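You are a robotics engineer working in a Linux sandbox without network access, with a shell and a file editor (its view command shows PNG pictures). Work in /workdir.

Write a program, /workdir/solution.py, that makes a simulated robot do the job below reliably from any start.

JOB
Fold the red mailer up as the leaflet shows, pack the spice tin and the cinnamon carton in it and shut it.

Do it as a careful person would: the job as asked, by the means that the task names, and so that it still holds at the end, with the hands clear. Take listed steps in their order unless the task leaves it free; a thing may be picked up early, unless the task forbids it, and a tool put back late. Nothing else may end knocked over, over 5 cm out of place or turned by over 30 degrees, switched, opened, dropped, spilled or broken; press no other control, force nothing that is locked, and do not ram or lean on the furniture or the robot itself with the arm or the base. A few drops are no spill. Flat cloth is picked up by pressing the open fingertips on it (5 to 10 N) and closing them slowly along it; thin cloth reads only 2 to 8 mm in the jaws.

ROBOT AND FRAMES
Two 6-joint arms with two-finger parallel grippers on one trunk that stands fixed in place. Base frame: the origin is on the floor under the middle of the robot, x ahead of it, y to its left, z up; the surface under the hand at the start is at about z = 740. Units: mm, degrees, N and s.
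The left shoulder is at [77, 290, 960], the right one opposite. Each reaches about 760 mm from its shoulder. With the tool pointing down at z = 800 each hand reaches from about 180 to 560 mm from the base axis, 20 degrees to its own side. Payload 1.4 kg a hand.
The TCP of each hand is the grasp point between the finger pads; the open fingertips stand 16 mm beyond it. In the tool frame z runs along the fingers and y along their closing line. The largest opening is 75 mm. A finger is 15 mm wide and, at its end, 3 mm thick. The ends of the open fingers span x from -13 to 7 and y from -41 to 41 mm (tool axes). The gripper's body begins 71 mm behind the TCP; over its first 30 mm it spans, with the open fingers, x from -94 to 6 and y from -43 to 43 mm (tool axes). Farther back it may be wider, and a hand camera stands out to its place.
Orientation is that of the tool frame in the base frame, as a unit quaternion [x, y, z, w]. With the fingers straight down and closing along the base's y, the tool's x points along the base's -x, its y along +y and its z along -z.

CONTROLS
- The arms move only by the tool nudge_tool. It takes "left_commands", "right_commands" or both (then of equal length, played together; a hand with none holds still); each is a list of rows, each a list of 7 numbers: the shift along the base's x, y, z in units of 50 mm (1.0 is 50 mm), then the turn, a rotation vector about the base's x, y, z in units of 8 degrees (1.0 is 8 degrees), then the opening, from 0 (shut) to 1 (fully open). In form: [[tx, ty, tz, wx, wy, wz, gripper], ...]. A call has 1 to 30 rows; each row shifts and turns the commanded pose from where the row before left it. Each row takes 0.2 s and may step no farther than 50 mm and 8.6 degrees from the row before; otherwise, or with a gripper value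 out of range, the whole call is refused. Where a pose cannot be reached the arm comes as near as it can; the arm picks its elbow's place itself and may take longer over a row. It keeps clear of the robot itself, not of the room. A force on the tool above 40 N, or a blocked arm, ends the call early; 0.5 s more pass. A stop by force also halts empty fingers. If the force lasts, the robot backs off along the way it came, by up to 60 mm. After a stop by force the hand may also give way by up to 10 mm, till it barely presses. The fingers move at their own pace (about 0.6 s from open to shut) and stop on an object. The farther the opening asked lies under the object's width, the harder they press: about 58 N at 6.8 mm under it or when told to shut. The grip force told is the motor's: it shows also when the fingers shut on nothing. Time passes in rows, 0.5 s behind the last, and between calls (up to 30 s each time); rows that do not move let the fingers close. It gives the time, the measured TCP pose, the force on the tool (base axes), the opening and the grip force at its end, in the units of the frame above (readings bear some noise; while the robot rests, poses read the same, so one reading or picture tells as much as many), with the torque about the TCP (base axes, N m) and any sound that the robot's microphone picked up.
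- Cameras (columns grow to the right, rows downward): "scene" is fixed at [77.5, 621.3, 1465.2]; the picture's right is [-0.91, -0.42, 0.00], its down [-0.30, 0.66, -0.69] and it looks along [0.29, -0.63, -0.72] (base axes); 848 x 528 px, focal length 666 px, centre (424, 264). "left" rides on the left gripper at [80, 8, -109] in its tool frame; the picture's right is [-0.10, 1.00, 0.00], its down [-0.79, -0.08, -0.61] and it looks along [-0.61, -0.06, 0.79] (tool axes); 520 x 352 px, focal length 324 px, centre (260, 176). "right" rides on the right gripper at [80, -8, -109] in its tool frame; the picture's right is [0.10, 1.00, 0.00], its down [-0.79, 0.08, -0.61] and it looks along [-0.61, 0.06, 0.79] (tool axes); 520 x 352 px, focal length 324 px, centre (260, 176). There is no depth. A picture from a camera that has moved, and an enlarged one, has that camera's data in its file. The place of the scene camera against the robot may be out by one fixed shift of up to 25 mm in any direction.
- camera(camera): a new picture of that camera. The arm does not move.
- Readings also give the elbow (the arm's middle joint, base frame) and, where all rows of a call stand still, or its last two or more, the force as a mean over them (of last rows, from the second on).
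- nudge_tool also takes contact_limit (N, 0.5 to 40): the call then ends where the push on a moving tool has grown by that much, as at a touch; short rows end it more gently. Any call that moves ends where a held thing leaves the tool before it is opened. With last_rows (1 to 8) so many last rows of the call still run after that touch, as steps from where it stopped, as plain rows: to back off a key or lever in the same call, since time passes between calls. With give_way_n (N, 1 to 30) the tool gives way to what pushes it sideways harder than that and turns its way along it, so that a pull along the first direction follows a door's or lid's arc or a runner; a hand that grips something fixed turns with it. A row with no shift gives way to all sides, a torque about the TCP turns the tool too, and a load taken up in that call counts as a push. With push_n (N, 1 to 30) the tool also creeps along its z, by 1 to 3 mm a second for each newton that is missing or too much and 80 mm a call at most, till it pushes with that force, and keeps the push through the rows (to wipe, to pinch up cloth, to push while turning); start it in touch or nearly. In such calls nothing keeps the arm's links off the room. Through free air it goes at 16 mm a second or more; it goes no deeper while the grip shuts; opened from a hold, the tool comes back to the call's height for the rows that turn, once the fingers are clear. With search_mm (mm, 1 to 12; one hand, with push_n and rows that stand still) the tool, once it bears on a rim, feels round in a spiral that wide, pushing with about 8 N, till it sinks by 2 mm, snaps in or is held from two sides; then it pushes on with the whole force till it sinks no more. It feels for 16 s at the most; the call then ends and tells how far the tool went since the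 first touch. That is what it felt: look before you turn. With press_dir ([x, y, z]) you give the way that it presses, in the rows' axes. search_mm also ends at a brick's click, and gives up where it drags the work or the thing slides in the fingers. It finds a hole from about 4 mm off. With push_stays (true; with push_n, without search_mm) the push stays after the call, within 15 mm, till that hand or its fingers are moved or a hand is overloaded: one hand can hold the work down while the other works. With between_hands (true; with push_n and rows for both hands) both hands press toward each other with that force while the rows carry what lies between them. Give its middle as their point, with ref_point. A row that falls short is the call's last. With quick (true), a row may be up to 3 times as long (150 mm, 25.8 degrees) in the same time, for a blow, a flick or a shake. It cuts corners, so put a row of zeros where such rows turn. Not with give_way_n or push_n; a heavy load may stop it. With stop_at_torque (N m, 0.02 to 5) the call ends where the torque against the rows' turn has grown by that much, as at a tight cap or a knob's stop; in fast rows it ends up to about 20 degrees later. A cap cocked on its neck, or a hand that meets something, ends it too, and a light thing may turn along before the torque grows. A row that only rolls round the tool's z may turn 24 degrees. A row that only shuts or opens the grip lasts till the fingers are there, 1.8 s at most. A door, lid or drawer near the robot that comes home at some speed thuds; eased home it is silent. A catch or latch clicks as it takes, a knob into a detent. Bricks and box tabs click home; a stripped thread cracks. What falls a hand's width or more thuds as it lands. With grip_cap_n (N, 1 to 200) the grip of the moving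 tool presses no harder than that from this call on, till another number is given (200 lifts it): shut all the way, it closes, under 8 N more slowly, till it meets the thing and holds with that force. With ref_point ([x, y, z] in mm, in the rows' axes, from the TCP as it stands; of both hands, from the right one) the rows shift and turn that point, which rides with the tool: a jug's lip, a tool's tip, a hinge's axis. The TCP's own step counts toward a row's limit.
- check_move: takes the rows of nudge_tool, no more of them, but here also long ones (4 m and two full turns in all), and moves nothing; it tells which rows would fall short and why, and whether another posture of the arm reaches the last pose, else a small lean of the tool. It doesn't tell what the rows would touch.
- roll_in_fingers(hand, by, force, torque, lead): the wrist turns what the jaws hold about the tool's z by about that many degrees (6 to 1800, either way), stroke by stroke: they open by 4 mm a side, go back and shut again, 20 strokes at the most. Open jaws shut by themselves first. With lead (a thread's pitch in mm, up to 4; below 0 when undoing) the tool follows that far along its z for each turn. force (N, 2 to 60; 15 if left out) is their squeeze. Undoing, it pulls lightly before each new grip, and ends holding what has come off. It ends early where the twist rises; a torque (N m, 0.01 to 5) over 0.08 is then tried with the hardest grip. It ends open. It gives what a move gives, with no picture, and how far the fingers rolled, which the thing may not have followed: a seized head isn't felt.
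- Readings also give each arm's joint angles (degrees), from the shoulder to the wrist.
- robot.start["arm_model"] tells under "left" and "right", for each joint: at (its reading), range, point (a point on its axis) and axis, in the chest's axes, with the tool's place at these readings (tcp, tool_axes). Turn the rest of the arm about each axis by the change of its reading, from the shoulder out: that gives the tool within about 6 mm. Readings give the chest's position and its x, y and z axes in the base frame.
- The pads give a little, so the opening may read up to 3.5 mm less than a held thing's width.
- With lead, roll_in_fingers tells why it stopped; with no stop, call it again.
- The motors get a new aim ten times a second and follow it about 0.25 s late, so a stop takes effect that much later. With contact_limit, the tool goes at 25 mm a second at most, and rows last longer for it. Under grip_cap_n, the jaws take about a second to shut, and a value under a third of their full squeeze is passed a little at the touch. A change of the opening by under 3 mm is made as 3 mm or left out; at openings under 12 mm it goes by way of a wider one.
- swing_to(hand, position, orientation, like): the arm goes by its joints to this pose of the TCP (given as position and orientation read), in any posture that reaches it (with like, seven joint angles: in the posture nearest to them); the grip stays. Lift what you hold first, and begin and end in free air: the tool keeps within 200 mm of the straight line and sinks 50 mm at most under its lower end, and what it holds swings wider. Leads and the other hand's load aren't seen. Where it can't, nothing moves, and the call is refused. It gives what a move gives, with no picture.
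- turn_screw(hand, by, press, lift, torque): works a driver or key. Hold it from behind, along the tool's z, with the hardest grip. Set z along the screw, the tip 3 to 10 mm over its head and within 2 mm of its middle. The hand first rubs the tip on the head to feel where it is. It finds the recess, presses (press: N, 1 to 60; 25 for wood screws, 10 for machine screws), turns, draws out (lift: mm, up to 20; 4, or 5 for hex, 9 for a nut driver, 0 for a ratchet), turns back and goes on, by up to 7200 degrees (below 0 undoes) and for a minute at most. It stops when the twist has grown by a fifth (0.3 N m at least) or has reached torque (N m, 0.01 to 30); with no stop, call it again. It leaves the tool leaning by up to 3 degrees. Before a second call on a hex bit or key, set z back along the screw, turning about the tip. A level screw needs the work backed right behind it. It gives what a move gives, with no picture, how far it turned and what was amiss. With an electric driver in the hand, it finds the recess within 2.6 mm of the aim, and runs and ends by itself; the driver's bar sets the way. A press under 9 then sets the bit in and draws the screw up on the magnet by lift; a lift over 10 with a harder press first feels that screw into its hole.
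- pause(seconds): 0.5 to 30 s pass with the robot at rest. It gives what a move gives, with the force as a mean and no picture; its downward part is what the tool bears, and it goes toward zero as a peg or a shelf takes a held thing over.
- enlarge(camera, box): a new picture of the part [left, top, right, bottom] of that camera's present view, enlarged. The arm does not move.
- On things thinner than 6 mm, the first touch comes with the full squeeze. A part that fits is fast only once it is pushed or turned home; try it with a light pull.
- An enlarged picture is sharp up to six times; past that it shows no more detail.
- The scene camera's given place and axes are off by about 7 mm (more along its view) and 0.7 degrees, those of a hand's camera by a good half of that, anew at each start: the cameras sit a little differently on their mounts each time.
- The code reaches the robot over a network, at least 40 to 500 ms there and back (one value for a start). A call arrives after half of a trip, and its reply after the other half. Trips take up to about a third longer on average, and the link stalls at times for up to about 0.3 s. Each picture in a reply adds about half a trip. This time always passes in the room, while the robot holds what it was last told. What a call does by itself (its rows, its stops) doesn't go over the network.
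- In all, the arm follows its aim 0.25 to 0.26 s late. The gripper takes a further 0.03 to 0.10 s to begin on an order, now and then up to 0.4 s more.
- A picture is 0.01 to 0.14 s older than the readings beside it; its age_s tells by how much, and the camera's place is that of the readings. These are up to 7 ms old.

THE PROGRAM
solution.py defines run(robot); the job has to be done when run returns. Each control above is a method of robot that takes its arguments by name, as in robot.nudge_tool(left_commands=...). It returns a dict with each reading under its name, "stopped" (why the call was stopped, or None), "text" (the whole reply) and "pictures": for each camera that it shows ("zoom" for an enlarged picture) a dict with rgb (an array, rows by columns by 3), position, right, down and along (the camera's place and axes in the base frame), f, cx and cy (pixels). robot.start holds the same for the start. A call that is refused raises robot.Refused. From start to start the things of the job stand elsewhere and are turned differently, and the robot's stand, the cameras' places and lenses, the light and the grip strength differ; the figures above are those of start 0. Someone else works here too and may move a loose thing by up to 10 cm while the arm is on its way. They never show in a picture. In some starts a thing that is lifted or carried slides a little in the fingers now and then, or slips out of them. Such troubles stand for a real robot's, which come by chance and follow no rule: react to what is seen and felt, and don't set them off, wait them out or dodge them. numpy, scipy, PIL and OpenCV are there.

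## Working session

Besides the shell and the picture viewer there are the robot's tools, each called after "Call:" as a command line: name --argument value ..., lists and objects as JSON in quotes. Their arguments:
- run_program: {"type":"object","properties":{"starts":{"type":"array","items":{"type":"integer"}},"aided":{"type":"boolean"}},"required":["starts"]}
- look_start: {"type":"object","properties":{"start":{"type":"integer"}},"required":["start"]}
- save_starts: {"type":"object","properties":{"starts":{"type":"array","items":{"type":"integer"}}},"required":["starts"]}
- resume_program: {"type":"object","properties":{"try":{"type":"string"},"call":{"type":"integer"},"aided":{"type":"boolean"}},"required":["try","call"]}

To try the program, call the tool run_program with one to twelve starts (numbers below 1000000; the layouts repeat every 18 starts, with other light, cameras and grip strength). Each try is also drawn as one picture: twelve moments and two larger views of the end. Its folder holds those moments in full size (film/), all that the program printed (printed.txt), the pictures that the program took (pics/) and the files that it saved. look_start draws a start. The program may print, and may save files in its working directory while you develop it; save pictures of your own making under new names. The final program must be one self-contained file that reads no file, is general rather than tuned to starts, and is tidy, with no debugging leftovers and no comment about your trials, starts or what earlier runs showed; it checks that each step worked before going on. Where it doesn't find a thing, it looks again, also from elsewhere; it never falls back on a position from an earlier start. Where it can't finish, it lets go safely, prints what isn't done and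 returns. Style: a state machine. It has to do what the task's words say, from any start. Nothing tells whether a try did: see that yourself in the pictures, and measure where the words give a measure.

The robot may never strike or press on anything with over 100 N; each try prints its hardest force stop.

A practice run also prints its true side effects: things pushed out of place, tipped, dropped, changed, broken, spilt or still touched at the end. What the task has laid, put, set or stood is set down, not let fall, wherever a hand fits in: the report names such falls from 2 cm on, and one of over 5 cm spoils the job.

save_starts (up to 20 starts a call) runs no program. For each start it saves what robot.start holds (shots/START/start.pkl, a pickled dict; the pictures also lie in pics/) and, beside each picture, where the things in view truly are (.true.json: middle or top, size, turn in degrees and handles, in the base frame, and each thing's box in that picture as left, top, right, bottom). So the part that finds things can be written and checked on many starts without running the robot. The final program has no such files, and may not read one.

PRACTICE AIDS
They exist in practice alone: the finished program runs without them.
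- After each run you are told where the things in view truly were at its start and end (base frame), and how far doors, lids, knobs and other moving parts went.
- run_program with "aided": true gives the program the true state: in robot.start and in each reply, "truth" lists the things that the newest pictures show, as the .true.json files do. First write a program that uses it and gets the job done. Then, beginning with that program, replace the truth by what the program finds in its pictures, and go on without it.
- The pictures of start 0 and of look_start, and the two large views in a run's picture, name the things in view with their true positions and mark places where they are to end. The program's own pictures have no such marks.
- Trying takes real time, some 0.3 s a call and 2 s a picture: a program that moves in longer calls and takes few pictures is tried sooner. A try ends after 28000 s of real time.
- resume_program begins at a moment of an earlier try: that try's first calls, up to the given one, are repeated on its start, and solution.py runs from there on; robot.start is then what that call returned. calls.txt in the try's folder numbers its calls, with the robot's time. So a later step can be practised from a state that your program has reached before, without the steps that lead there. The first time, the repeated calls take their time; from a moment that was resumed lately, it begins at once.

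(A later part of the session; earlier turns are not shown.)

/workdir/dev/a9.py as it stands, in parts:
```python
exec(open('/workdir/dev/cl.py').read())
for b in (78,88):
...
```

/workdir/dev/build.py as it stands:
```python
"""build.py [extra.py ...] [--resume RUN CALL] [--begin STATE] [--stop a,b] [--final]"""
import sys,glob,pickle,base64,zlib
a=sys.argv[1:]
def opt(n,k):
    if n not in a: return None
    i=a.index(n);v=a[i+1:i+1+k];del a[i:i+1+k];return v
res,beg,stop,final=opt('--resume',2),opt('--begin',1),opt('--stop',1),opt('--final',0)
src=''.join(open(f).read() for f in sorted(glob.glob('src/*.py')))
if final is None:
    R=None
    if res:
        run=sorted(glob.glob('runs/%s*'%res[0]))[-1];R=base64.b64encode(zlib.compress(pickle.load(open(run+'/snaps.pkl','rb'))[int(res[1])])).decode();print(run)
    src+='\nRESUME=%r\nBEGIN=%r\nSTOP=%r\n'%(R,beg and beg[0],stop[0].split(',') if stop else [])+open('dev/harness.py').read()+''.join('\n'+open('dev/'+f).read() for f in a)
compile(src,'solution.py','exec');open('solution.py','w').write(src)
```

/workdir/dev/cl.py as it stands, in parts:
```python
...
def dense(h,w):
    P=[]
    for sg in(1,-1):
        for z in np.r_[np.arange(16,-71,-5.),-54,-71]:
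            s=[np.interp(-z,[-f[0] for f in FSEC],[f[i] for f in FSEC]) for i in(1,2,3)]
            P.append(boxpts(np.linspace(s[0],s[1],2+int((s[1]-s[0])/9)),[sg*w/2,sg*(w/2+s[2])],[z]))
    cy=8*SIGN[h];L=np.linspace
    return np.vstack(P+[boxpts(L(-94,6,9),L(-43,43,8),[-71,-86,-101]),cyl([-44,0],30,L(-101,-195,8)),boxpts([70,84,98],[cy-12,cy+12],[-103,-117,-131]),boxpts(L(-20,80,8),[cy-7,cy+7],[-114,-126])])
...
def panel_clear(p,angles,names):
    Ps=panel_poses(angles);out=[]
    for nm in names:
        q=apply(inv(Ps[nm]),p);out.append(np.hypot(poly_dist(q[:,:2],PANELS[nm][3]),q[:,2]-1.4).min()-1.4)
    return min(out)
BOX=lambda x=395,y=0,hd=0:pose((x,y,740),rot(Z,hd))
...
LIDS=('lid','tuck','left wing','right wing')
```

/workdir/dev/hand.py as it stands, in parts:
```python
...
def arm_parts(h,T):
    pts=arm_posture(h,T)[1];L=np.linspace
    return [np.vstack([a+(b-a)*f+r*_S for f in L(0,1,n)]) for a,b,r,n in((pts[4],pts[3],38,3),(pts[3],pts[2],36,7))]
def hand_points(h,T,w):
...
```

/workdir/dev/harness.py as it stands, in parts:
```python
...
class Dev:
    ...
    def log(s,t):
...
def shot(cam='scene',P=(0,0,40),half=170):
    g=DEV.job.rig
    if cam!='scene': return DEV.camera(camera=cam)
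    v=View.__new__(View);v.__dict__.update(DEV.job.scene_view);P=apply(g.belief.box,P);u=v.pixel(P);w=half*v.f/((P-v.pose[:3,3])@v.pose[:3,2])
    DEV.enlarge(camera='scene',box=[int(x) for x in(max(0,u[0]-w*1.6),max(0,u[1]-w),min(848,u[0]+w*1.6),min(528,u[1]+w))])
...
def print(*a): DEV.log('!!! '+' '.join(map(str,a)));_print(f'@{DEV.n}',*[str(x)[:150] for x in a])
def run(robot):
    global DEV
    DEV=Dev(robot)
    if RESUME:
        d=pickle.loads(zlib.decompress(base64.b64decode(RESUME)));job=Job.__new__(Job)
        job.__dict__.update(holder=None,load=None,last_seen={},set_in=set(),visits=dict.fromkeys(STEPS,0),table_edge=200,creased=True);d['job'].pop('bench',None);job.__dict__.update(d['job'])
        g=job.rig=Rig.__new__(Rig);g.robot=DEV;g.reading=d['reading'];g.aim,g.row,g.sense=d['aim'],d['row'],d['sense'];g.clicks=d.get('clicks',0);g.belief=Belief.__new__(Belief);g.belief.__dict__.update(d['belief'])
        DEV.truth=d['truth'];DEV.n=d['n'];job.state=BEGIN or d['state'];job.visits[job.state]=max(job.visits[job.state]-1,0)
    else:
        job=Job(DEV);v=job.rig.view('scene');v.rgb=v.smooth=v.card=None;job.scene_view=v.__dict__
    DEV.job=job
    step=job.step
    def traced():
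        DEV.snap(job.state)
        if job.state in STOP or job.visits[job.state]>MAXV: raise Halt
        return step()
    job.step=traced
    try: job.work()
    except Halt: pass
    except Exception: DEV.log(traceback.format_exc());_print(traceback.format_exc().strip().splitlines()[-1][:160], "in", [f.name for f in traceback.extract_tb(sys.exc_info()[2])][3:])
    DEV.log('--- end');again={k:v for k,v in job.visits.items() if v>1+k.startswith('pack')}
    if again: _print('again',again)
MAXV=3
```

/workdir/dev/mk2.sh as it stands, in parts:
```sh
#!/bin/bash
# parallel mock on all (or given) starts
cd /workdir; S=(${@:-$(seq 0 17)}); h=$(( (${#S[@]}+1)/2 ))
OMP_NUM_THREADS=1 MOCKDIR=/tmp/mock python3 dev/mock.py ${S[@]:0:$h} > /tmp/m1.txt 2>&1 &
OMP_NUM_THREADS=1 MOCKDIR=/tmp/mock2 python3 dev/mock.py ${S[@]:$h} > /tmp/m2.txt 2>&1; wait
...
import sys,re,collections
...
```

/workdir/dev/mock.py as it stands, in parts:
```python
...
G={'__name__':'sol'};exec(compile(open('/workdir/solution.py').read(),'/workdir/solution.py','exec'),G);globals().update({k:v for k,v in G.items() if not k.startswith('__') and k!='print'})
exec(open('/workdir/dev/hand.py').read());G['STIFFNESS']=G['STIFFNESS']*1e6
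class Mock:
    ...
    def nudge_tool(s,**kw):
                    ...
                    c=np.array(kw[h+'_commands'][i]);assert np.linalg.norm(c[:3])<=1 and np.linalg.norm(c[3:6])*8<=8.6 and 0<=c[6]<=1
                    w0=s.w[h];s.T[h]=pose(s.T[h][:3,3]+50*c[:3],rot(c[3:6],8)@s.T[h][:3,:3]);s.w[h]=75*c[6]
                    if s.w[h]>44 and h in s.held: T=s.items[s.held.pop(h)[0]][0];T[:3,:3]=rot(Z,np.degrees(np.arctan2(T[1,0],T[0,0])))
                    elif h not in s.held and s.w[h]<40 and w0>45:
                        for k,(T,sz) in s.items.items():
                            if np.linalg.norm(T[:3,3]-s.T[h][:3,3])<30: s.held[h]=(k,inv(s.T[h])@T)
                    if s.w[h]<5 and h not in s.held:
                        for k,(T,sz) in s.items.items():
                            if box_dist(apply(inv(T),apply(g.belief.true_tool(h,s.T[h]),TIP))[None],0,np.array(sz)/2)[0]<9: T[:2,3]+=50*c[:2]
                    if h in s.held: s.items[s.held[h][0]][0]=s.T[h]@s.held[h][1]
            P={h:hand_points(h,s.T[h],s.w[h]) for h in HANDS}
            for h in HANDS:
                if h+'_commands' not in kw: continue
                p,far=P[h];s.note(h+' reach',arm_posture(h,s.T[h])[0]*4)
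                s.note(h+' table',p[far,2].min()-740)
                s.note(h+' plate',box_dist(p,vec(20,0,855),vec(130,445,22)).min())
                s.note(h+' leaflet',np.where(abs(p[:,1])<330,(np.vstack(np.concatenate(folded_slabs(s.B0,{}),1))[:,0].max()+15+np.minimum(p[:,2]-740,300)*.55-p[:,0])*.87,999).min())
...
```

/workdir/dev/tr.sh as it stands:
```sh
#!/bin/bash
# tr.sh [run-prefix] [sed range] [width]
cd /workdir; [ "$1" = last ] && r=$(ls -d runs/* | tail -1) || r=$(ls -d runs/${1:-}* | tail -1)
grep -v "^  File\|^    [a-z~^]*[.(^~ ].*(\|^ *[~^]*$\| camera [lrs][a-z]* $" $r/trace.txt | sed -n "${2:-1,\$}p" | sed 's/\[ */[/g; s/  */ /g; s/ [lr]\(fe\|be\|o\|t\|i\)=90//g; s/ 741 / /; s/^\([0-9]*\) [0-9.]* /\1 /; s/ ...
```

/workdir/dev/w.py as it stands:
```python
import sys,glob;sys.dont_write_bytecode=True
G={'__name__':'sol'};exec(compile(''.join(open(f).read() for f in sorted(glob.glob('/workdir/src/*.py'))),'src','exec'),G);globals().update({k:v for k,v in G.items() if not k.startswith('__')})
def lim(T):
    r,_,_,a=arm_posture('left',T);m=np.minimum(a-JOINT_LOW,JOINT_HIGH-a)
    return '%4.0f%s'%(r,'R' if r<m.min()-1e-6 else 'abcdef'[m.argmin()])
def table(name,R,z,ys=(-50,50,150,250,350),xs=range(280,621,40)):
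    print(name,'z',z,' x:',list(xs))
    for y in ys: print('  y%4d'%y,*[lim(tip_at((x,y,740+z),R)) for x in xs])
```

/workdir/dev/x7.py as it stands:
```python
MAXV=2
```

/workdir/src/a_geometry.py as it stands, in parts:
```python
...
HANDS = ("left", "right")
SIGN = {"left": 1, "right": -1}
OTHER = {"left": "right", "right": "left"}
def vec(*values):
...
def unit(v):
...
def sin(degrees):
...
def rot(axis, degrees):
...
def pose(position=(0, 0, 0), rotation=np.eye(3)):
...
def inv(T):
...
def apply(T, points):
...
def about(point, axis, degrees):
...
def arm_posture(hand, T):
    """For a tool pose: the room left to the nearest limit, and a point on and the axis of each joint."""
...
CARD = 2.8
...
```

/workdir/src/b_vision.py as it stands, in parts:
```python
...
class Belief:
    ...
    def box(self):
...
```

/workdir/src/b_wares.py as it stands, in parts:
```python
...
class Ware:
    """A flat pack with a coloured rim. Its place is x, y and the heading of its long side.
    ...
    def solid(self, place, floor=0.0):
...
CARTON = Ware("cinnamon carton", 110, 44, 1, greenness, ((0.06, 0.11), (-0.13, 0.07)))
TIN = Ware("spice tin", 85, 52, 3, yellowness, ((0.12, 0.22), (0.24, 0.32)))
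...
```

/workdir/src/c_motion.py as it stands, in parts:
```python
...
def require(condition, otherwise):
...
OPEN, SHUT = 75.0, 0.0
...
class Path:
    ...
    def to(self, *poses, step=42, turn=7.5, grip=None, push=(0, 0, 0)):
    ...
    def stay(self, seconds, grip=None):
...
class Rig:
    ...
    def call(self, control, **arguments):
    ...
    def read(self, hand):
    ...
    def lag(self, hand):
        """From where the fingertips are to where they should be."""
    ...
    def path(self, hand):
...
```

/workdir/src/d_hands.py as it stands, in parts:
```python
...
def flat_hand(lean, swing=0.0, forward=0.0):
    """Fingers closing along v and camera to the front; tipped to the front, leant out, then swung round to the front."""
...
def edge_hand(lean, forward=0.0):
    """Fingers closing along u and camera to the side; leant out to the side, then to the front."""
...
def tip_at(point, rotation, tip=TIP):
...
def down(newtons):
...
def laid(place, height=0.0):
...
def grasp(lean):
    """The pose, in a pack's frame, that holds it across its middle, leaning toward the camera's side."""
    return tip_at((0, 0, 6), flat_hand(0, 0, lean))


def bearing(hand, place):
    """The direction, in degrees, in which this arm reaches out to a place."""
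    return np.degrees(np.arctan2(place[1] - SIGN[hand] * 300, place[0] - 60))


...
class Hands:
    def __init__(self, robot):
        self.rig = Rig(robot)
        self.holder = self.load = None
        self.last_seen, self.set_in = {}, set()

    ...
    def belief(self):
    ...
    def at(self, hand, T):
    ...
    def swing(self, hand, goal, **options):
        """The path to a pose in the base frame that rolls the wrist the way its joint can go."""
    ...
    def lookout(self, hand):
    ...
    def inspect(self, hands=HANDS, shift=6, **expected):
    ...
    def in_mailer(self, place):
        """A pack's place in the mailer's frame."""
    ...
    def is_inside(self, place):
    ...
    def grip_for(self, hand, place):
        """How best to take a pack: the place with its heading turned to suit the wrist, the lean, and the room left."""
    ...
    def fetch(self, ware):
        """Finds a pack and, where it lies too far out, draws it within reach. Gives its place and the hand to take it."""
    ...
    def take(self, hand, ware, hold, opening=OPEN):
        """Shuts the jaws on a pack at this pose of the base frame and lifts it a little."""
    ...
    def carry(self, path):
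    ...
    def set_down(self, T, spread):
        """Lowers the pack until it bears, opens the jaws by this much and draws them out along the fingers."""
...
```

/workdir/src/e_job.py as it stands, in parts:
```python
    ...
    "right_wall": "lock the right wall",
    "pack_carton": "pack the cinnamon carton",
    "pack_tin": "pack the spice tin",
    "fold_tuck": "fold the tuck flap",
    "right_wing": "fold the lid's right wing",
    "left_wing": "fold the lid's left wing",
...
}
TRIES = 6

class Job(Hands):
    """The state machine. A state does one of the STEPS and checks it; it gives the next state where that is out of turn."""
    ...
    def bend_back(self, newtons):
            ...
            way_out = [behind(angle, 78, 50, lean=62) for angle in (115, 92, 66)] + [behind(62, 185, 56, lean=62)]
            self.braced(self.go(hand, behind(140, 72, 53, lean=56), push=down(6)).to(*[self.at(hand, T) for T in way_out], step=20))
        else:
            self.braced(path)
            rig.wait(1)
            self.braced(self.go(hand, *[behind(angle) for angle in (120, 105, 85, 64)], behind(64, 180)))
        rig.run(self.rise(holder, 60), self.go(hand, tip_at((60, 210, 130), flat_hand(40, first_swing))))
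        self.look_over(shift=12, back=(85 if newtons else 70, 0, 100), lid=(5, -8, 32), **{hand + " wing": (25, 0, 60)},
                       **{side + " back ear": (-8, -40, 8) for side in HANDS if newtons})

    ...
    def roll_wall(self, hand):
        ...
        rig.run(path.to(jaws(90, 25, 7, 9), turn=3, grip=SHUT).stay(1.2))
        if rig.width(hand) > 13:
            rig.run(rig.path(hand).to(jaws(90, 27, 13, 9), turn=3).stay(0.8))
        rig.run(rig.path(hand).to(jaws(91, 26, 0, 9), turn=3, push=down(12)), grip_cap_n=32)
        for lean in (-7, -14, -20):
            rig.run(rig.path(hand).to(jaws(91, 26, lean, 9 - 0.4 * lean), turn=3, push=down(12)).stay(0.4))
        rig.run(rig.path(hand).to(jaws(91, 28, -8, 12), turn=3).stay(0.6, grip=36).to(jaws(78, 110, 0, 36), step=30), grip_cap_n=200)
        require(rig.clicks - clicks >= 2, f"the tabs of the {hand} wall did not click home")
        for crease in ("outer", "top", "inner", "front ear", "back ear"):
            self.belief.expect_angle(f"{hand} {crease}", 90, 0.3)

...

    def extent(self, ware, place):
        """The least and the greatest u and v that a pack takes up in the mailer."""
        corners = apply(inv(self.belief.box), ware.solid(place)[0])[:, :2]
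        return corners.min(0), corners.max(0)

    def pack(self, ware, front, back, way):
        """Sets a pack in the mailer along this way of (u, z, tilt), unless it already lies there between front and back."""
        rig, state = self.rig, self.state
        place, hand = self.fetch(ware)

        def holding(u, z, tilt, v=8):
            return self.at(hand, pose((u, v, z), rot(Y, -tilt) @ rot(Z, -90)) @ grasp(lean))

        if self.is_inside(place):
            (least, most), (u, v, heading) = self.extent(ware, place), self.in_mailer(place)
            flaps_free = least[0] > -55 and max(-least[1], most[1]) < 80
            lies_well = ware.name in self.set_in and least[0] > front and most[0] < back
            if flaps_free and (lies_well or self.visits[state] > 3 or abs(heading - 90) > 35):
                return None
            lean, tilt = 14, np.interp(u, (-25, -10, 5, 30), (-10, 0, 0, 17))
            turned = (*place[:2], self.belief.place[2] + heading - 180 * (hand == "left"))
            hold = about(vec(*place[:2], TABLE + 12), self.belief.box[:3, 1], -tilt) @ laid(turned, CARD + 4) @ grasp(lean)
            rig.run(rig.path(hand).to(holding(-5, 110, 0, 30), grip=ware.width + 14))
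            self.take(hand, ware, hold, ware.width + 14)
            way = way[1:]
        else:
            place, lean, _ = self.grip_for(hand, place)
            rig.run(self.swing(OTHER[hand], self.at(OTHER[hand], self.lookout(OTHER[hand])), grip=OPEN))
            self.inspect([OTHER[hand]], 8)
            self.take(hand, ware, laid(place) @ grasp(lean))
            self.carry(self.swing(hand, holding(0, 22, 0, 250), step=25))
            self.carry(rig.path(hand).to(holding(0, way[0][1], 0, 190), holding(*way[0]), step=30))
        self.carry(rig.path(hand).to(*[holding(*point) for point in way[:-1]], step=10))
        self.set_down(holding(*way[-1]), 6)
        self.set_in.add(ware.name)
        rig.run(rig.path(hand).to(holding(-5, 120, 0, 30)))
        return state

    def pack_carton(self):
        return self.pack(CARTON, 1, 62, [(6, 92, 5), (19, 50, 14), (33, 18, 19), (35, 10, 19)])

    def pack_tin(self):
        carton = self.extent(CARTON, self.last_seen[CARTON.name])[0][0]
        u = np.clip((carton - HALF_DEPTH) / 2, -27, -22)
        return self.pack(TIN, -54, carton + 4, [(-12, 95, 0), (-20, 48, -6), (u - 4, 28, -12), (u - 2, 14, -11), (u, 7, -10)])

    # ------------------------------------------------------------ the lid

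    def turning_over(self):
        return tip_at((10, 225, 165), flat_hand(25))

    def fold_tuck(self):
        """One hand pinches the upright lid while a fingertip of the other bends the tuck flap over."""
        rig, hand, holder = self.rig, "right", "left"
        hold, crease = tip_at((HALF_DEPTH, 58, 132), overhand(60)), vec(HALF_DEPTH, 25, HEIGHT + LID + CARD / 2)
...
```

```bash
cd /workdir; ls runs/062_start0/film; tail -32 runs/062_start0/calls.txt | cut -c1-200 | sed -n 14,24p; grep -n "^165\|^166" runs/062_start0/trace.txt | cut -c1-400
```

```text
00_340s.png
01_358s.png
02_358s.png
03_379s.png
04_379s.png
05_385s.png
06_385s.png
07_408s.png
08_408s.png
09_429s.png
10_429s.png
11_429s.png
159 392.4 s camera
160 394.7 s nudge_tool
161 398.7 s nudge_tool
162 400.0 s nudge_tool
163 405.0 s nudge_tool
164 407.9 s nudge_tool
165 410.9 s nudge_tool
166 412.4 s nudge_tool
167 415.6 s nudge_tool
168 416.7 s nudge_tool
169 418.1 s nudge_tool
26:165 410.9 pack l:[ 16 -24  55] lag[-43  32 -35] F[1 0 6] w52 <the left forearm leant on something, up to 10 N:> [390 11 750 2 t8] carton[420  -2 757  91   8]in[ 30 -14  17] tin[410 -17 801  92   8]in[ 19 -29  61]
27:166 412.4 set_down l:[ -2 -11  27] lag[-24  19 -14] F[ 2 -3  8] w52 <the left forearm leant on something, up to 10 N:> [389 11 741 2 t0] BW=87 carton[417  -2 753  91   0]in[ 28 -14  13] lid=-12 tin[391  -4 773  91   2]in[  1 -15  33]
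```

View /workdir/runs/062_start0/film.png

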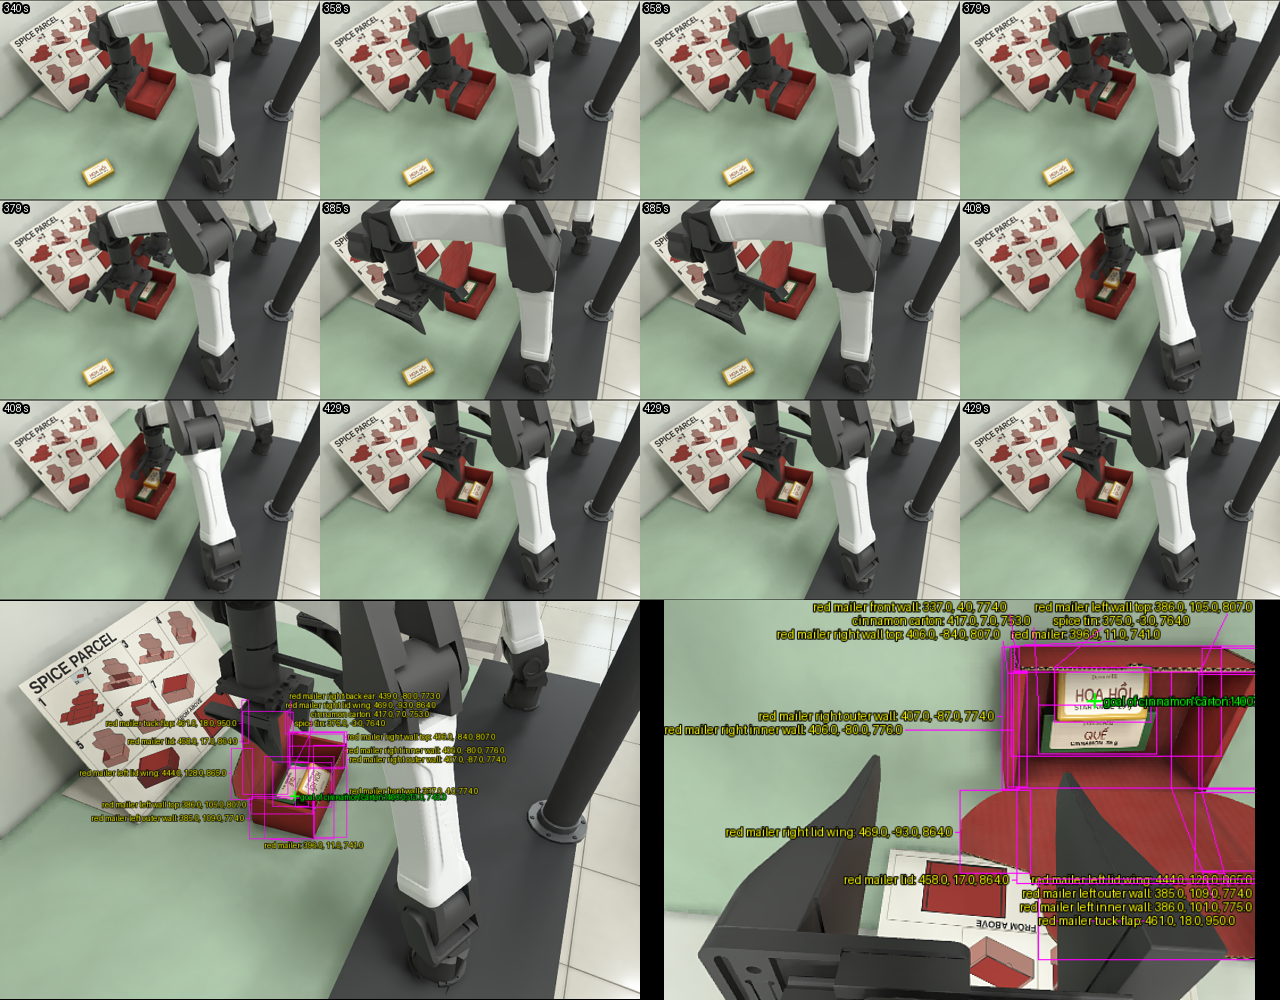

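```bash
cd /workdir; cat > /tmp/c.py <<'E'
exec(open('/workdir/dev/cl.py').read())
A={'back':89.5,'front':89.5,'lid':-1,**{f'{s} {n}':90 for s in HANDS for n in('outer','top','inner','front ear','back ear')}}
def rep(way,w,lean):
    out=[]
    for u,z,t in way:
        T=pose((u,8,z),rot(Y,-t)@rot(Z,-90))@grasp(lean);p=apply(T,dense('left',w));a=apply(inv(BOX()),np.vstack(arm_parts('left',BOX()@T)))
        out.append('%4.0f%4.0f%4.0f%4.0f |'%(panel_clear(a,A,LIDS),panel_clear(p,A,LIDS+('back',)),panel_clear(p,A,('front',)),panel_clear(p,A,('left inner','left top','right inner','right top'))))
    print(lean,*out)
print('arm-lid hand-lid front sides')
rep([(-12,95,0),(-20,48,-6),(-28,28,-12),(-24,7,-10)],52,14)
for lean in(0,8,14,22,30): rep([(-16,95,3),(-22,45,0),(-22,22,-3),(-19,5,-4),(-19,5,-2)],52,lean)
for lean in(0,8,14,22,30): rep([(6,92,5),(19,50,14),(30,18,17),(32,10,17)],44,lean)
E
python3 /tmp/c.py
```

```text
arm-lid hand-lid front sides
14   55  24  37  85 |   24  20  10  72 |   12  16   3  51 |   14  15   5  36 |
0   67  32  35  85 |   47  33   6  53 |   36  28   4  28 |   29  23   3  11 |   36  26   0  12 |
8   68  32  34  85 |   47  33   6  67 |   36  27   3  43 |   29  22   2  27 |   36  26   0  28 |
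14   68  32  34  84 |   47  33   6  72 |   36  27   3  54 |   29  22   2  39 |   36  26   0  40 |
22   68  31  34  84 |   47  32   5  66 |   36  27   2  47 |   29  21   1  31 |   36  25  -1  32 |
30   66  31  33  83 |   46  32   5  59 |   36  27   1  39 |   29  21  -0  29 |   36  25  -1  29 |
0   51  17  49  83 |   51  16  40  45 |   49   6  25  11 |   47   4  25   5 |
8   52  17  48  83 |   52  15  40  59 |   50   6  25  27 |   48   4  25  21 |
14   53  16  48  83 |   53  15  39  70 |   51   6  25  38 |   48   4  25  33 |
22   52  16  48  83 |   52  14  39  64 |   50   6  25  40 |   48   4  25  33 |
30   50  15  48  81 |   51  13  37  56 |   48   5  25  34 |   46   3  25  30 |
```

```bash
cd /workdir; cat > dev/x9.py <<'E'
def pack_tin(self):
    rig=self.rig;place,hand=self.fetch(TIN);place,lean,_=self.grip_for(hand,place);DEV.log(f'lean {lean}')
    def holding(u,z,tilt,v=8): return self.at(hand,pose((u,v,z),rot(Y,-tilt)@rot(Z,-90))@grasp(lean))
    rig.run(self.swing('right',self.at('right',self.lookout('right')),grip=OPEN))
    self.take(hand,TIN,laid(place)@grasp(lean))
    self.carry(self.swing(hand,holding(0,22,0,250),step=25));self.carry(rig.path(hand).to(holding(0,95,0,190),holding(-12,95,0),step=30))
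    for p in((-16,72,-3),(-20,48,-6),(-24,38,-9),(-28,28,-12),(-26,14,-11)):
        self.carry(rig.path(hand).to(holding(*p),step=10))
        DEV.log(f"  joints {np.array(rig.reading['left_joint angles'])} model {arm_posture(hand,rig.read(hand))[3]} aim {arm_posture(hand,rig.aim[hand])[3]} elbow {rig.reading['left_elbow']}")
        rig.call('camera',camera='right')
        if np.linalg.norm(rig.lag(hand))>15: DEV.log(rig.reading['text'][:600]);shot(P=(30,0,150),half=150);break
    raise Halt
Job.pack_tin=pack_tin
E
python3 dev/build.py x9.py --resume 062 151
```

```text
runs/062_start0
```

Call:
resume_program --try "062_start0" --call 151 --aided true

```text
start 0: the program ran to its end; ended at 411 s after 17 calls; force stops 0; side effects: parcel tin is still touched; parcel flap is still touched; picture: runs/063_start0/film.png
truly, at the start (base frame, mm): red mailer middle [329.0, -13.0, 741.0], turned -80.0 degrees; spice tin middle [394.0, 370.0, 750.0], turned -121.0 degrees; red mailer inside top [333.0, -12.0, 743.0], turned -80.0 degrees; cinnamon carton middle [460.0, -387.0, 750.0], turned -71.0 degrees; red mailer left outer wall middle [307.0, 116.0, 741.0], turned to -0.0 degrees (shut 90.0, open 0.0); red mailer left wall top middle [301.0, 152.0, 741.0], turned to 0.0 degrees (shut 90.0, open 0.0); red mailer left inner wall middle [295.0, 186.0, 741.0], turned to 0.0 degrees (shut 90.0, open 0.0); red mailer left back ear middle [398.0, 122.0, 741.0], turned to 0.0 degrees (shut 90.0, open 0.0); red mailer left front ear middle [220.0, 92.0, 741.0], turned to -0.0 degrees (shut 90.0, open 0.0); red mailer right outer wall middle [351.0, -142.0, 741.0], turned to -0.0 degrees (shut 90.0, open 0.0); red mailer right front ear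 middle [260.0, -148.0, 741.0], turned to -0.0 degrees (shut 90.0, open 0.0); red mailer right wall top middle [357.0, -177.0, 741.0], turned to 0.0 degrees (shut 90.0, open 0.0); red mailer right inner wall middle [363.0, -212.0, 741.0], turned to 0.0 degrees (shut 90.0, open 0.0); red mailer front wall middle [239.0, -28.0, 741.0], turned to 0.0 degrees (shut 90.0, open 0.0); red mailer back wall middle [420.0, 2.0, 741.0], turned to -0.0 degrees (shut 90.0, open 0.0); red mailer right back ear middle [438.0, -117.0, 741.0], turned to 0.0 degrees (shut 90.0, open 0.0)
truly, at the end (base frame, mm): red mailer middle [390.0, 11.0, 744.0], turned -88.0 degrees; spice tin middle [387.0, 1.0, 812.0], turned 92.0 degrees; red mailer inside top [394.0, 12.0, 745.0], turned -88.0 degrees; cinnamon carton middle [419.0, -2.0, 754.0], turned 91.0 degrees; red mailer front wall middle [332.0, 10.0, 779.0], turned to 89.2 degrees (shut 90.0, open 0.0); red mailer back wall middle [450.0, 13.0, 774.0], turned to 89.2 degrees (shut 90.0, open 0.0); red mailer lid middle [457.0, 13.0, 864.0], turned to -1.1 degrees (shut 90.0, open 0.0); red mailer right wall top middle [395.0, -84.0, 810.0], turned to 81.5 degrees (shut 90.0, open 0.0); red mailer right inner wall middle [394.0, -80.0, 778.0], turned to 97.8 degrees (shut 90.0, open 0.0); red mailer left wall top middle [390.0, 107.0, 809.0], turned to 82.7 degrees (shut 90.0, open 0.0); red mailer right outer wall middle [394.0, -87.0, 777.0], turned to 89.6 degrees (shut 90.0, open 0.0); red mailer left inner wall middle [389.0, 103.0, 778.0], turned to 96.6 degrees (shut 90.0, open 0.0); red mailer right back ear middle [427.0, -83.0, 774.0], turned to 89.5 degrees (shut 90.0, open 0.0); red mailer left outer wall middle [388.0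, 110.0, 777.0], turned to 89.6 degrees (shut 90.0, open 0.0); red mailer left back ear middle [421.0, 107.0, 774.0], turned to 89.5 degrees (shut 90.0, open 0.0); red mailer right lid wing middle [459.0, -98.0, 864.0], turned to 0.9 degrees (shut 90.0, open 0.0)
truly, parts that move: red mailer left outer wall turns from 90 (shut) to 0 (open) degrees: -0 at the start, -0 to 89.6 on the way, 89.6 at the end; red mailer left wall top turns from 90 (shut) to 0 (open) degrees: 0 at the start, 0 to 82.7 on the way, 82.7 at the end; red mailer left inner wall turns from 90 (shut) to 0 (open) degrees: 0 at the start, 0 to 96.6 on the way, 96.6 at the end; red mailer left back ear turns from 90 (shut) to 0 (open) degrees: 0 at the start, 0 to 89.5 on the way, 89.5 at the end; red mailer left front ear turns from 90 (shut) to 0 (open) degrees: -0 at the start, -0 to -0 on the way, -0 at the end; red mailer right outer wall turns from 90 (shut) to 0 (open) degrees: -0 at the start, -0 to 89.6 on the way, 89.6 at the end; red mailer right front ear turns from 90 (shut) to 0 (open) degrees: -0 at the start, -0 to 89.5 on the way, 89.5 at the end; red mailer right wall top turns from 90 (shut) to 0 (open) degrees: 0 at the start, 0 to 81.5 on the way, 81.5 at the end
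```

```bash
cd /workdir; dev/tr.sh last '8,$' 230; python3 dev/mont.py last '*' -4: 2 600 1.3
```

```text
lean 14
158 pack_tin r:[-1 -217 155] lag[1 2 5] F[-1 -1 1] w75 [389 11 2 t0] 
159 take l:[8 363 5] lag[3 1 1] F[0 -1 2] w75 [389 11 2 t0] 
160 take l:[7 363 3] lag[4 1 2] F[0 -1 2] w52 [389 11 2 t0] tin[392 372 750 -121 0]
161 take l:[8 362 26] lag[3 1 2] F[0 0 -2] w52 [389 11 2 t0] tin[392 371 772 -121 0]
162 pack_tin l:[1 250 28] lag[-1 0 0] F[-2 0 0] w52 [389 11 2 t0] tin[386 254 774 92 1]
163 pack_tin l:[-14 5 98] lag[2 3 3] F[-5 5 -1] w52 [389 11 2 t0] tin[379 9 843 91 0]in[-10 -2 103]
164 pack_tin l:[-17 8 78] lag[1 0 0] F[-2 2 -1] w52 [389 11 2 t0] tin[375 11 822 92 3]in[-14 0 82]
 joints [42.1 40.7 0. 81.6 51.4 79.7 -47.2] model [42.1 40.8 81.5 51.5 79.7 -47.2] aim [41.8 40.9 81.9 50.4 79.1 -47.5] elbow [202.9, 171.1, 1160.0]
166 pack_tin l:[-6 -2 67] lag[-13 10 -13] F[-5 3 1] w52 [390 11 744 2 t2] carton[419 -2 754 91 2]in[29 -14 14] tin[387 1 812 92 4]in[-3 -10 72]
 joints [41.2 43. 0. 80.4 48.4 77.5 -47.7] model [41.2 42.9 80.5 48.4 77.5 -47.7] aim [41.2 44.5 81.4 49.5 77. -48. ] elbow [210.2, 168.0, 1153.0]
taken
168 enlarge scene <2.38 times; it has an f, cx and cy of its own:> 
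--- end
runs/063_start0 4
```

View /workdir/pics/m.png

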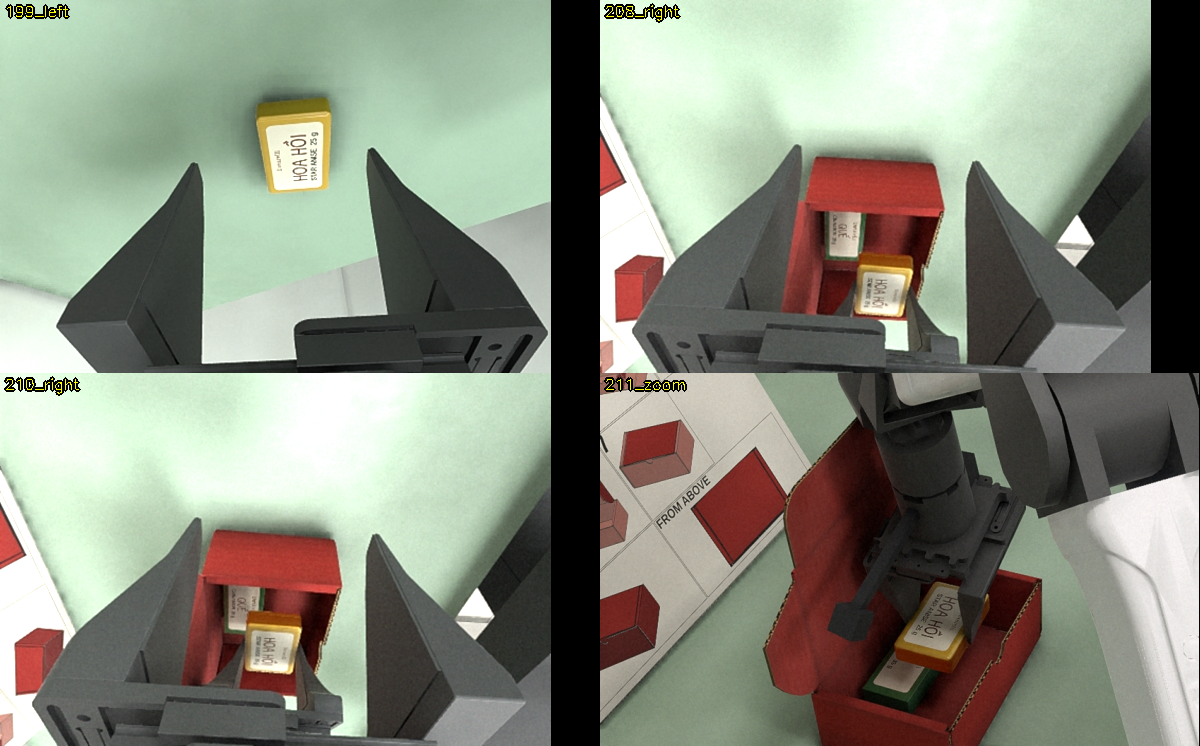

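```bash
cd /workdir; python3 - <<'E'
p='src/e_job.py';s=open(p).read()
def rep(a,b):
    global s
    assert s.count(a)==1,(s.count(a),a);s=s.replace(a,b)
i,j=s.index("    def extent(self, ware, place):"),s.index("    # ------------------------------------------------------------ the lid")
s=s[:i]+'''    def extent(self, ware, place):
        """The least and the greatest u and v that a pack takes up in the mailer."""
        corners = apply(inv(self.belief.box), ware.solid(place)[0])[:, :2]
        return corners.min(0), corners.max(0)

    def put_in(self, hand, ware, place, depth):
        """Takes a pack, from the table or from a wrong place in the mailer, and sets it down this far back on the floor."""
        rig, other = self.rig, OTHER[hand]

        def holding(u, z, v=4):
            return self.at(hand, pose((u, v, z), rot(Y, -clear_of_lid(u)) @ rot(Z, -90)) @ grasp(lean))

        if self.is_inside(place):
            lean, (u, _, heading) = 14, self.in_mailer(place)
            flat = laid((*place[:2], self.belief.place[2] + heading - 180 * (hand == "left")), CARD + 2) @ grasp(lean)
            rig.run(rig.path(hand).to(holding(0, 105, 30), grip=ware.width + 14))
            self.take(hand, ware, about(flat[:3, 3], self.belief.box[:3, 1], -clear_of_lid(u)) @ flat, ware.width + 14)
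        else:
            place, lean, _ = self.grip_for(hand, place)
            rig.run(self.swing(other, self.at(other, self.lookout(other)), grip=OPEN))
            self.inspect([other], 8)
            self.take(hand, ware, laid(place) @ grasp(lean))
            self.carry(self.swing(hand, holding(-20, 24, 250), step=25))
            self.carry(rig.path(hand).to(holding(-10, 92, 190), holding(0, 92), step=30))
        self.carry(rig.path(hand).to(holding(0.8 * depth, 50), holding(depth, 34), holding(depth, 20), step=10))
        self.set_down(holding(depth, CARD + ware.width / 2 * sin(clear_of_lid(depth))), 5)
        self.set_in.add(ware.name)
        rig.run(rig.path(hand).to(holding(0, 110, 30), self.at(hand, self.lookout(hand))))

    def slide(self, hand, start, shift, newtons):
        """Shut fingertips come down at a point in the mailer and move level from there, pressing down with this force."""
        def tip(u, v, z):
            return self.at(hand, tip_at((u, SIGN[hand] * v, z), edge_hand(14, clear_of_lid(u))))

        rig, end = self.rig, start + (*shift, 0)
        rig.run(rig.path(hand).to(tip(0, SIGN[hand] * 30, 120), tip(*start[:2], 45), grip=SHUT).to(tip(*start), step=8, push=down(newtons))
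                .to(tip(*end), step=4, push=down(newtons) + self.belief.box[:3, :2] @ unit(shift) * (0.5 + 0.4 * newtons)).stay(0.4))
        rig.run(rig.path(hand).to(tip(*end[:2], 45), step=12).to(tip(0, SIGN[hand] * 30, 120), self.at(hand, self.lookout(hand))))

    def pack(self, ware, depth, front, back):
        """Sets a pack in, then moves it until it lies between front and back and leaves room for the lid's wings."""
        place, hand = self.fetch(ware)
        (least, most), (u, v, heading) = self.extent(ware, place), self.in_mailer(place)
        graspable = u > -8 and abs(heading - 90) < 35
        if not self.is_inside(place) or (graspable and ware.name not in self.set_in):
            self.put_in(hand, ware, place, depth)
            return self.state
        shift = np.maximum((front, -74) - least, 0) - np.maximum(most - (back, 74), 0)
        flaps_free = least[0] > -55.5 and max(-least[1], most[1]) < 80
        if flaps_free and (abs(shift[0]) < 3.5 or self.visits[self.state] > 5):
            return None
        if flaps_free and shift[0] < 0 and most[0] < 36:
            self.slide(hand, vec(most[0] + 13, v, 12), (shift[0] - 8, 0), 0)
        else:
            self.slide(hand, vec(u, v, CARD + Ware.THICK), shift, 4)
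        return self.state

    def pack_tin(self):
        """The tin goes along the front wall, but for a gap for the tuck flap."""
        return self.pack(TIN, 0, -50, 2)

    def pack_carton(self):
        return self.pack(CARTON, 40, 2, 62)

'''+s[j:]
rep('''    "pack_carton": "pack the cinnamon carton",
    "pack_tin": "pack the spice tin",
''','''    "pack_tin": "pack the spice tin",
    "pack_carton": "pack the cinnamon carton",
''')
rep("TRIES = 6","TRIES = 8")
open(p,'w').write(s)
p='src/d_hands.py';s=open(p).read()
rep("tip_at((0, 0, 6), flat_hand(0, 0, lean))","tip_at((0, 0, 9), flat_hand(0, 0, lean))")
rep('''def bearing(hand, place):''','''def clear_of_lid(u):
    """How far a hand that reaches into the mailer at u has to lean to the front for its wrist to clear the upright lid."""
    return np.degrees(np.arcsin(np.clip((u + 28) / 190, 0, 0.5)))


def bearing(hand, place):''')
rep('''        self.load = None
        rig.run(rig.path(hand).stay(0.8''','''        require(rig.lag(hand)[2] > -16, f"the {ware.name} came down on something")
        self.load = None
        rig.run(rig.path(hand).stay(0.8''')
open(p,'w').write(s)
p='dev/hand.py';s=open(p).read()
rep("    return [np.vstack([a+(b-a)*f","    n=arm_posture(h,T)[2][4]*SIGN[h];n=n*np.sign(np.cross(pts[4]-pts[3],np.cross(n,pts[4]-pts[3]))@(pts[3]-pts[2]))\n    return [np.vstack([pts[4]+n*f+30*_S for f in(20,40,58)])]+[np.vstack([a+(b-a)*f")
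open(p,'w').write(s)
p='dev/harness.py';s=open(p).read()
rep("job.visits[job.state]>MAXV","job.visits[job.state]>MAXV+2*job.state.startswith('pack')")
rep("v>1+k.startswith('pack')","v>1+k.startswith('pack')+(k=='pack_tin')")
open(p,'w').write(s)
p='dev/mock.py';s=open(p).read()
rep("T[:2,3]+=50*c[:2]","T[:2,3]+=50*c[:2]*(abs(c[2])<.1)")
open(p,'w').write(s)
E
python3 dev/build.py && dev/mk2.sh 0 12 | grep -v "centre\|lean_back\|_front";python3 dev/build.py x7.py --resume 047 131 --begin pack_tin
```

```text
start 0 @271 The mailer is folded, packed and shut.
again {'pack_tin': 4}
start 12 @284 The mailer is folded, packed and shut.
again {'prise_wing': 2, 'pack_tin': 4, 'pack_carton': 3}

prise_wing/prise left reach 0:7@28 (1)
crease_back/bend_back left lid 0:0@58 12:0@63 (2)
left_wall/prop_back left lid 0:9@113 12:9@118 (2)
left_wall/roll_wall hands 0:20@127 12:21@132 (2)
right_wall/roll_wall hands 12:13@149 0:17@144 (2)
pack_tin/pack/fetch/find/close_look left lid 0:0@160 12:0@165 (2)
pack_tin/pack/put_in right lid 0:5@149 12:6@154 (2)
pack_tin/pack/put_in left lid 0:1@159 12:1@164 (2)
pack_tin/pack/put_in/set_down left lid 0:2@157 12:2@162 (2)
pack_tin/pack/slide left lid 0:0@163 12:0@168 (2)
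pack_tin/pack/fetch/find/close_look right lid 0:0@172 (1)
pack_carton/pack/put_in right lid 12:4@190 0:5@182 (2)
pack_carton/pack/put_in/set_down right lid 0:1@184 12:1@192 (2)
pack_carton/pack/fetch/find/close_look right lid 0:0@188 12:1@196 (2)
fold_tuck left lid 0:0@199 12:0@212 (2)
fold_tuck right lid 12:1@212 0:2@195 (2)
right_wing/fold_wing right lid 0:1@210 12:1@223 (2)
right_wing/fold_wing/look_at_lid left lid 0:3@217 12:4@230 (2)
left_wing/fold_wing left lid 0:1@230 12:1@238 (2)
left_wing/fold_wing/look_at_lid right lid 12:1@245 0:4@232 (2)
lower_lid left lid 0:0@242 12:0@252 (2)
tuck_in right lid 12:3@271 0:6@258 (2)
tuck_in left lid 0:0@261 12:0@274 (2)
press_lid left lid 12:0@279 0:1@268 (2)
pack_carton/pack/slide right lid 12:2@198 (1)
runs/047_start0
```

Call:
resume_program --try "047_start0" --call 131 --aided true

```text
start 0: the program ran to its end; ended at 625 s after 141 calls; force stops 0; side effects: none; picture: runs/064_start0/film.png
truly, at the start (base frame, mm): red mailer middle [329.0, -13.0, 741.0], turned -80.0 degrees; spice tin middle [394.0, 370.0, 750.0], turned -121.0 degrees; red mailer inside top [333.0, -12.0, 743.0], turned -80.0 degrees; cinnamon carton middle [460.0, -387.0, 750.0], turned -71.0 degrees; red mailer left outer wall middle [307.0, 116.0, 741.0], turned to -0.0 degrees (shut 90.0, open 0.0); red mailer left wall top middle [301.0, 152.0, 741.0], turned to 0.0 degrees (shut 90.0, open 0.0); red mailer left inner wall middle [295.0, 186.0, 741.0], turned to 0.0 degrees (shut 90.0, open 0.0); red mailer left back ear middle [398.0, 122.0, 741.0], turned to 0.0 degrees (shut 90.0, open 0.0); red mailer left front ear middle [220.0, 92.0, 741.0], turned to -0.0 degrees (shut 90.0, open 0.0); red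 mailer right outer wall middle [351.0, -142.0, 741.0], turned to -0.0 degrees (shut 90.0, open 0.0); red mailer right front ear middle [260.0, -148.0, 741.0], turned to -0.0 degrees (shut 90.0, open 0.0); red mailer right wall top middle [357.0, -177.0, 741.0], turned to 0.0 degrees (shut 90.0, open 0.0); red mailer right inner wall middle [363.0, -212.0, 741.0], turned to 0.0 degrees (shut 90.0, open 0.0); red mailer front wall middle [239.0, -28.0, 741.0], turned to 0.0 degrees (shut 90.0, open 0.0); red mailer back wall middle [420.0, 2.0, 741.0], turned to -0.0 degrees (shut 90.0, open 0.0); red mailer right back ear middle [438.0, -117.0, 741.0], turned to 0.0 degrees (shut 90.0, open 0.0)
truly, at the end (base frame, mm): spice tin middle [368.0, -3.0, 753.0], turned 88.0 degrees; red mailer right wall top middle [397.0, -103.0, 807.0], turned to 82.1 degrees (shut 90.0, open 0.0); red mailer left wall top middle [399.0, 88.0, 807.0], turned to 82.8 degrees (shut 90.0, open 0.0); red mailer right lid wing middle [395.0, -92.0, 790.0], turned to 94.9 degrees (shut 90.0, open 0.0); red mailer left lid wing middle [397.0, 77.0, 790.0], turned to 95.1 degrees (shut 90.0, open 0.0); red mailer right outer wall middle [397.0, -106.0, 774.0], turned to 89.6 degrees (shut 90.0, open 0.0); red mailer right inner wall middle [397.0, -99.0, 775.0], turned to 97.2 degrees (shut 90.0, open 0.0); red mailer left outer wall middle [399.0, 91.0, 774.0], turned to 89.6 degrees (shut 90.0, open 0.0); red mailer left inner wall middle [399.0, 84.0, 775.0], turned to 96.5 degrees (shut 90.0, open 0.0); red mailer lid middle [400.0, -7.0, 814.0], turned to 82.6 degrees (shut 90.0, open 0.0); red mailer tuck flap middle [342.0, -7.0, 793.0], turned to 95.7 degrees (shut 90.0, open 0.0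); red mailer back wall middle [457.0, -8.0, 774.0], turned to 89.7 degrees (shut 90.0, open 0.0); red mailer front wall middle [338.0, -7.0, 774.0], turned to 89.5 degrees (shut 90.0, open 0.0); leaflet middle [731.0, 0.0, 873.0], turned -90.0 degrees
truly, parts that move: red mailer left outer wall turns from 90 (shut) to 0 (open) degrees: -0 at the start, -0 to 89.6 on the way, 89.6 at the end; red mailer left wall top turns from 90 (shut) to 0 (open) degrees: 0 at the start, 0 to 82.8 on the way, 82.8 at the end; red mailer left inner wall turns from 90 (shut) to 0 (open) degrees: 0 at the start, 0 to 96.6 on the way, 96.5 at the end; red mailer left back ear turns from 90 (shut) to 0 (open) degrees: 0 at the start, 0 to 89.5 on the way, 89.5 at the end; red mailer left front ear turns from 90 (shut) to 0 (open) degrees: -0 at the start, -0 to 89.5 on the way, 89.5 at the end; red mailer right outer wall turns from 90 (shut) to 0 (open) degrees: -0 at the start, -0 to 89.6 on the way, 89.6 at the end; red mailer right front ear turns from 90 (shut) to 0 (open) degrees: -0 at the start, -0 to 89.5 on the way, 89.5 at the end; red mailer right wall top turns from 90 (shut) to 0 (open) degrees: 0 at the start, 0 to 82.1 on the way, 82.1 at the end
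again {'press_lid': 3}
```

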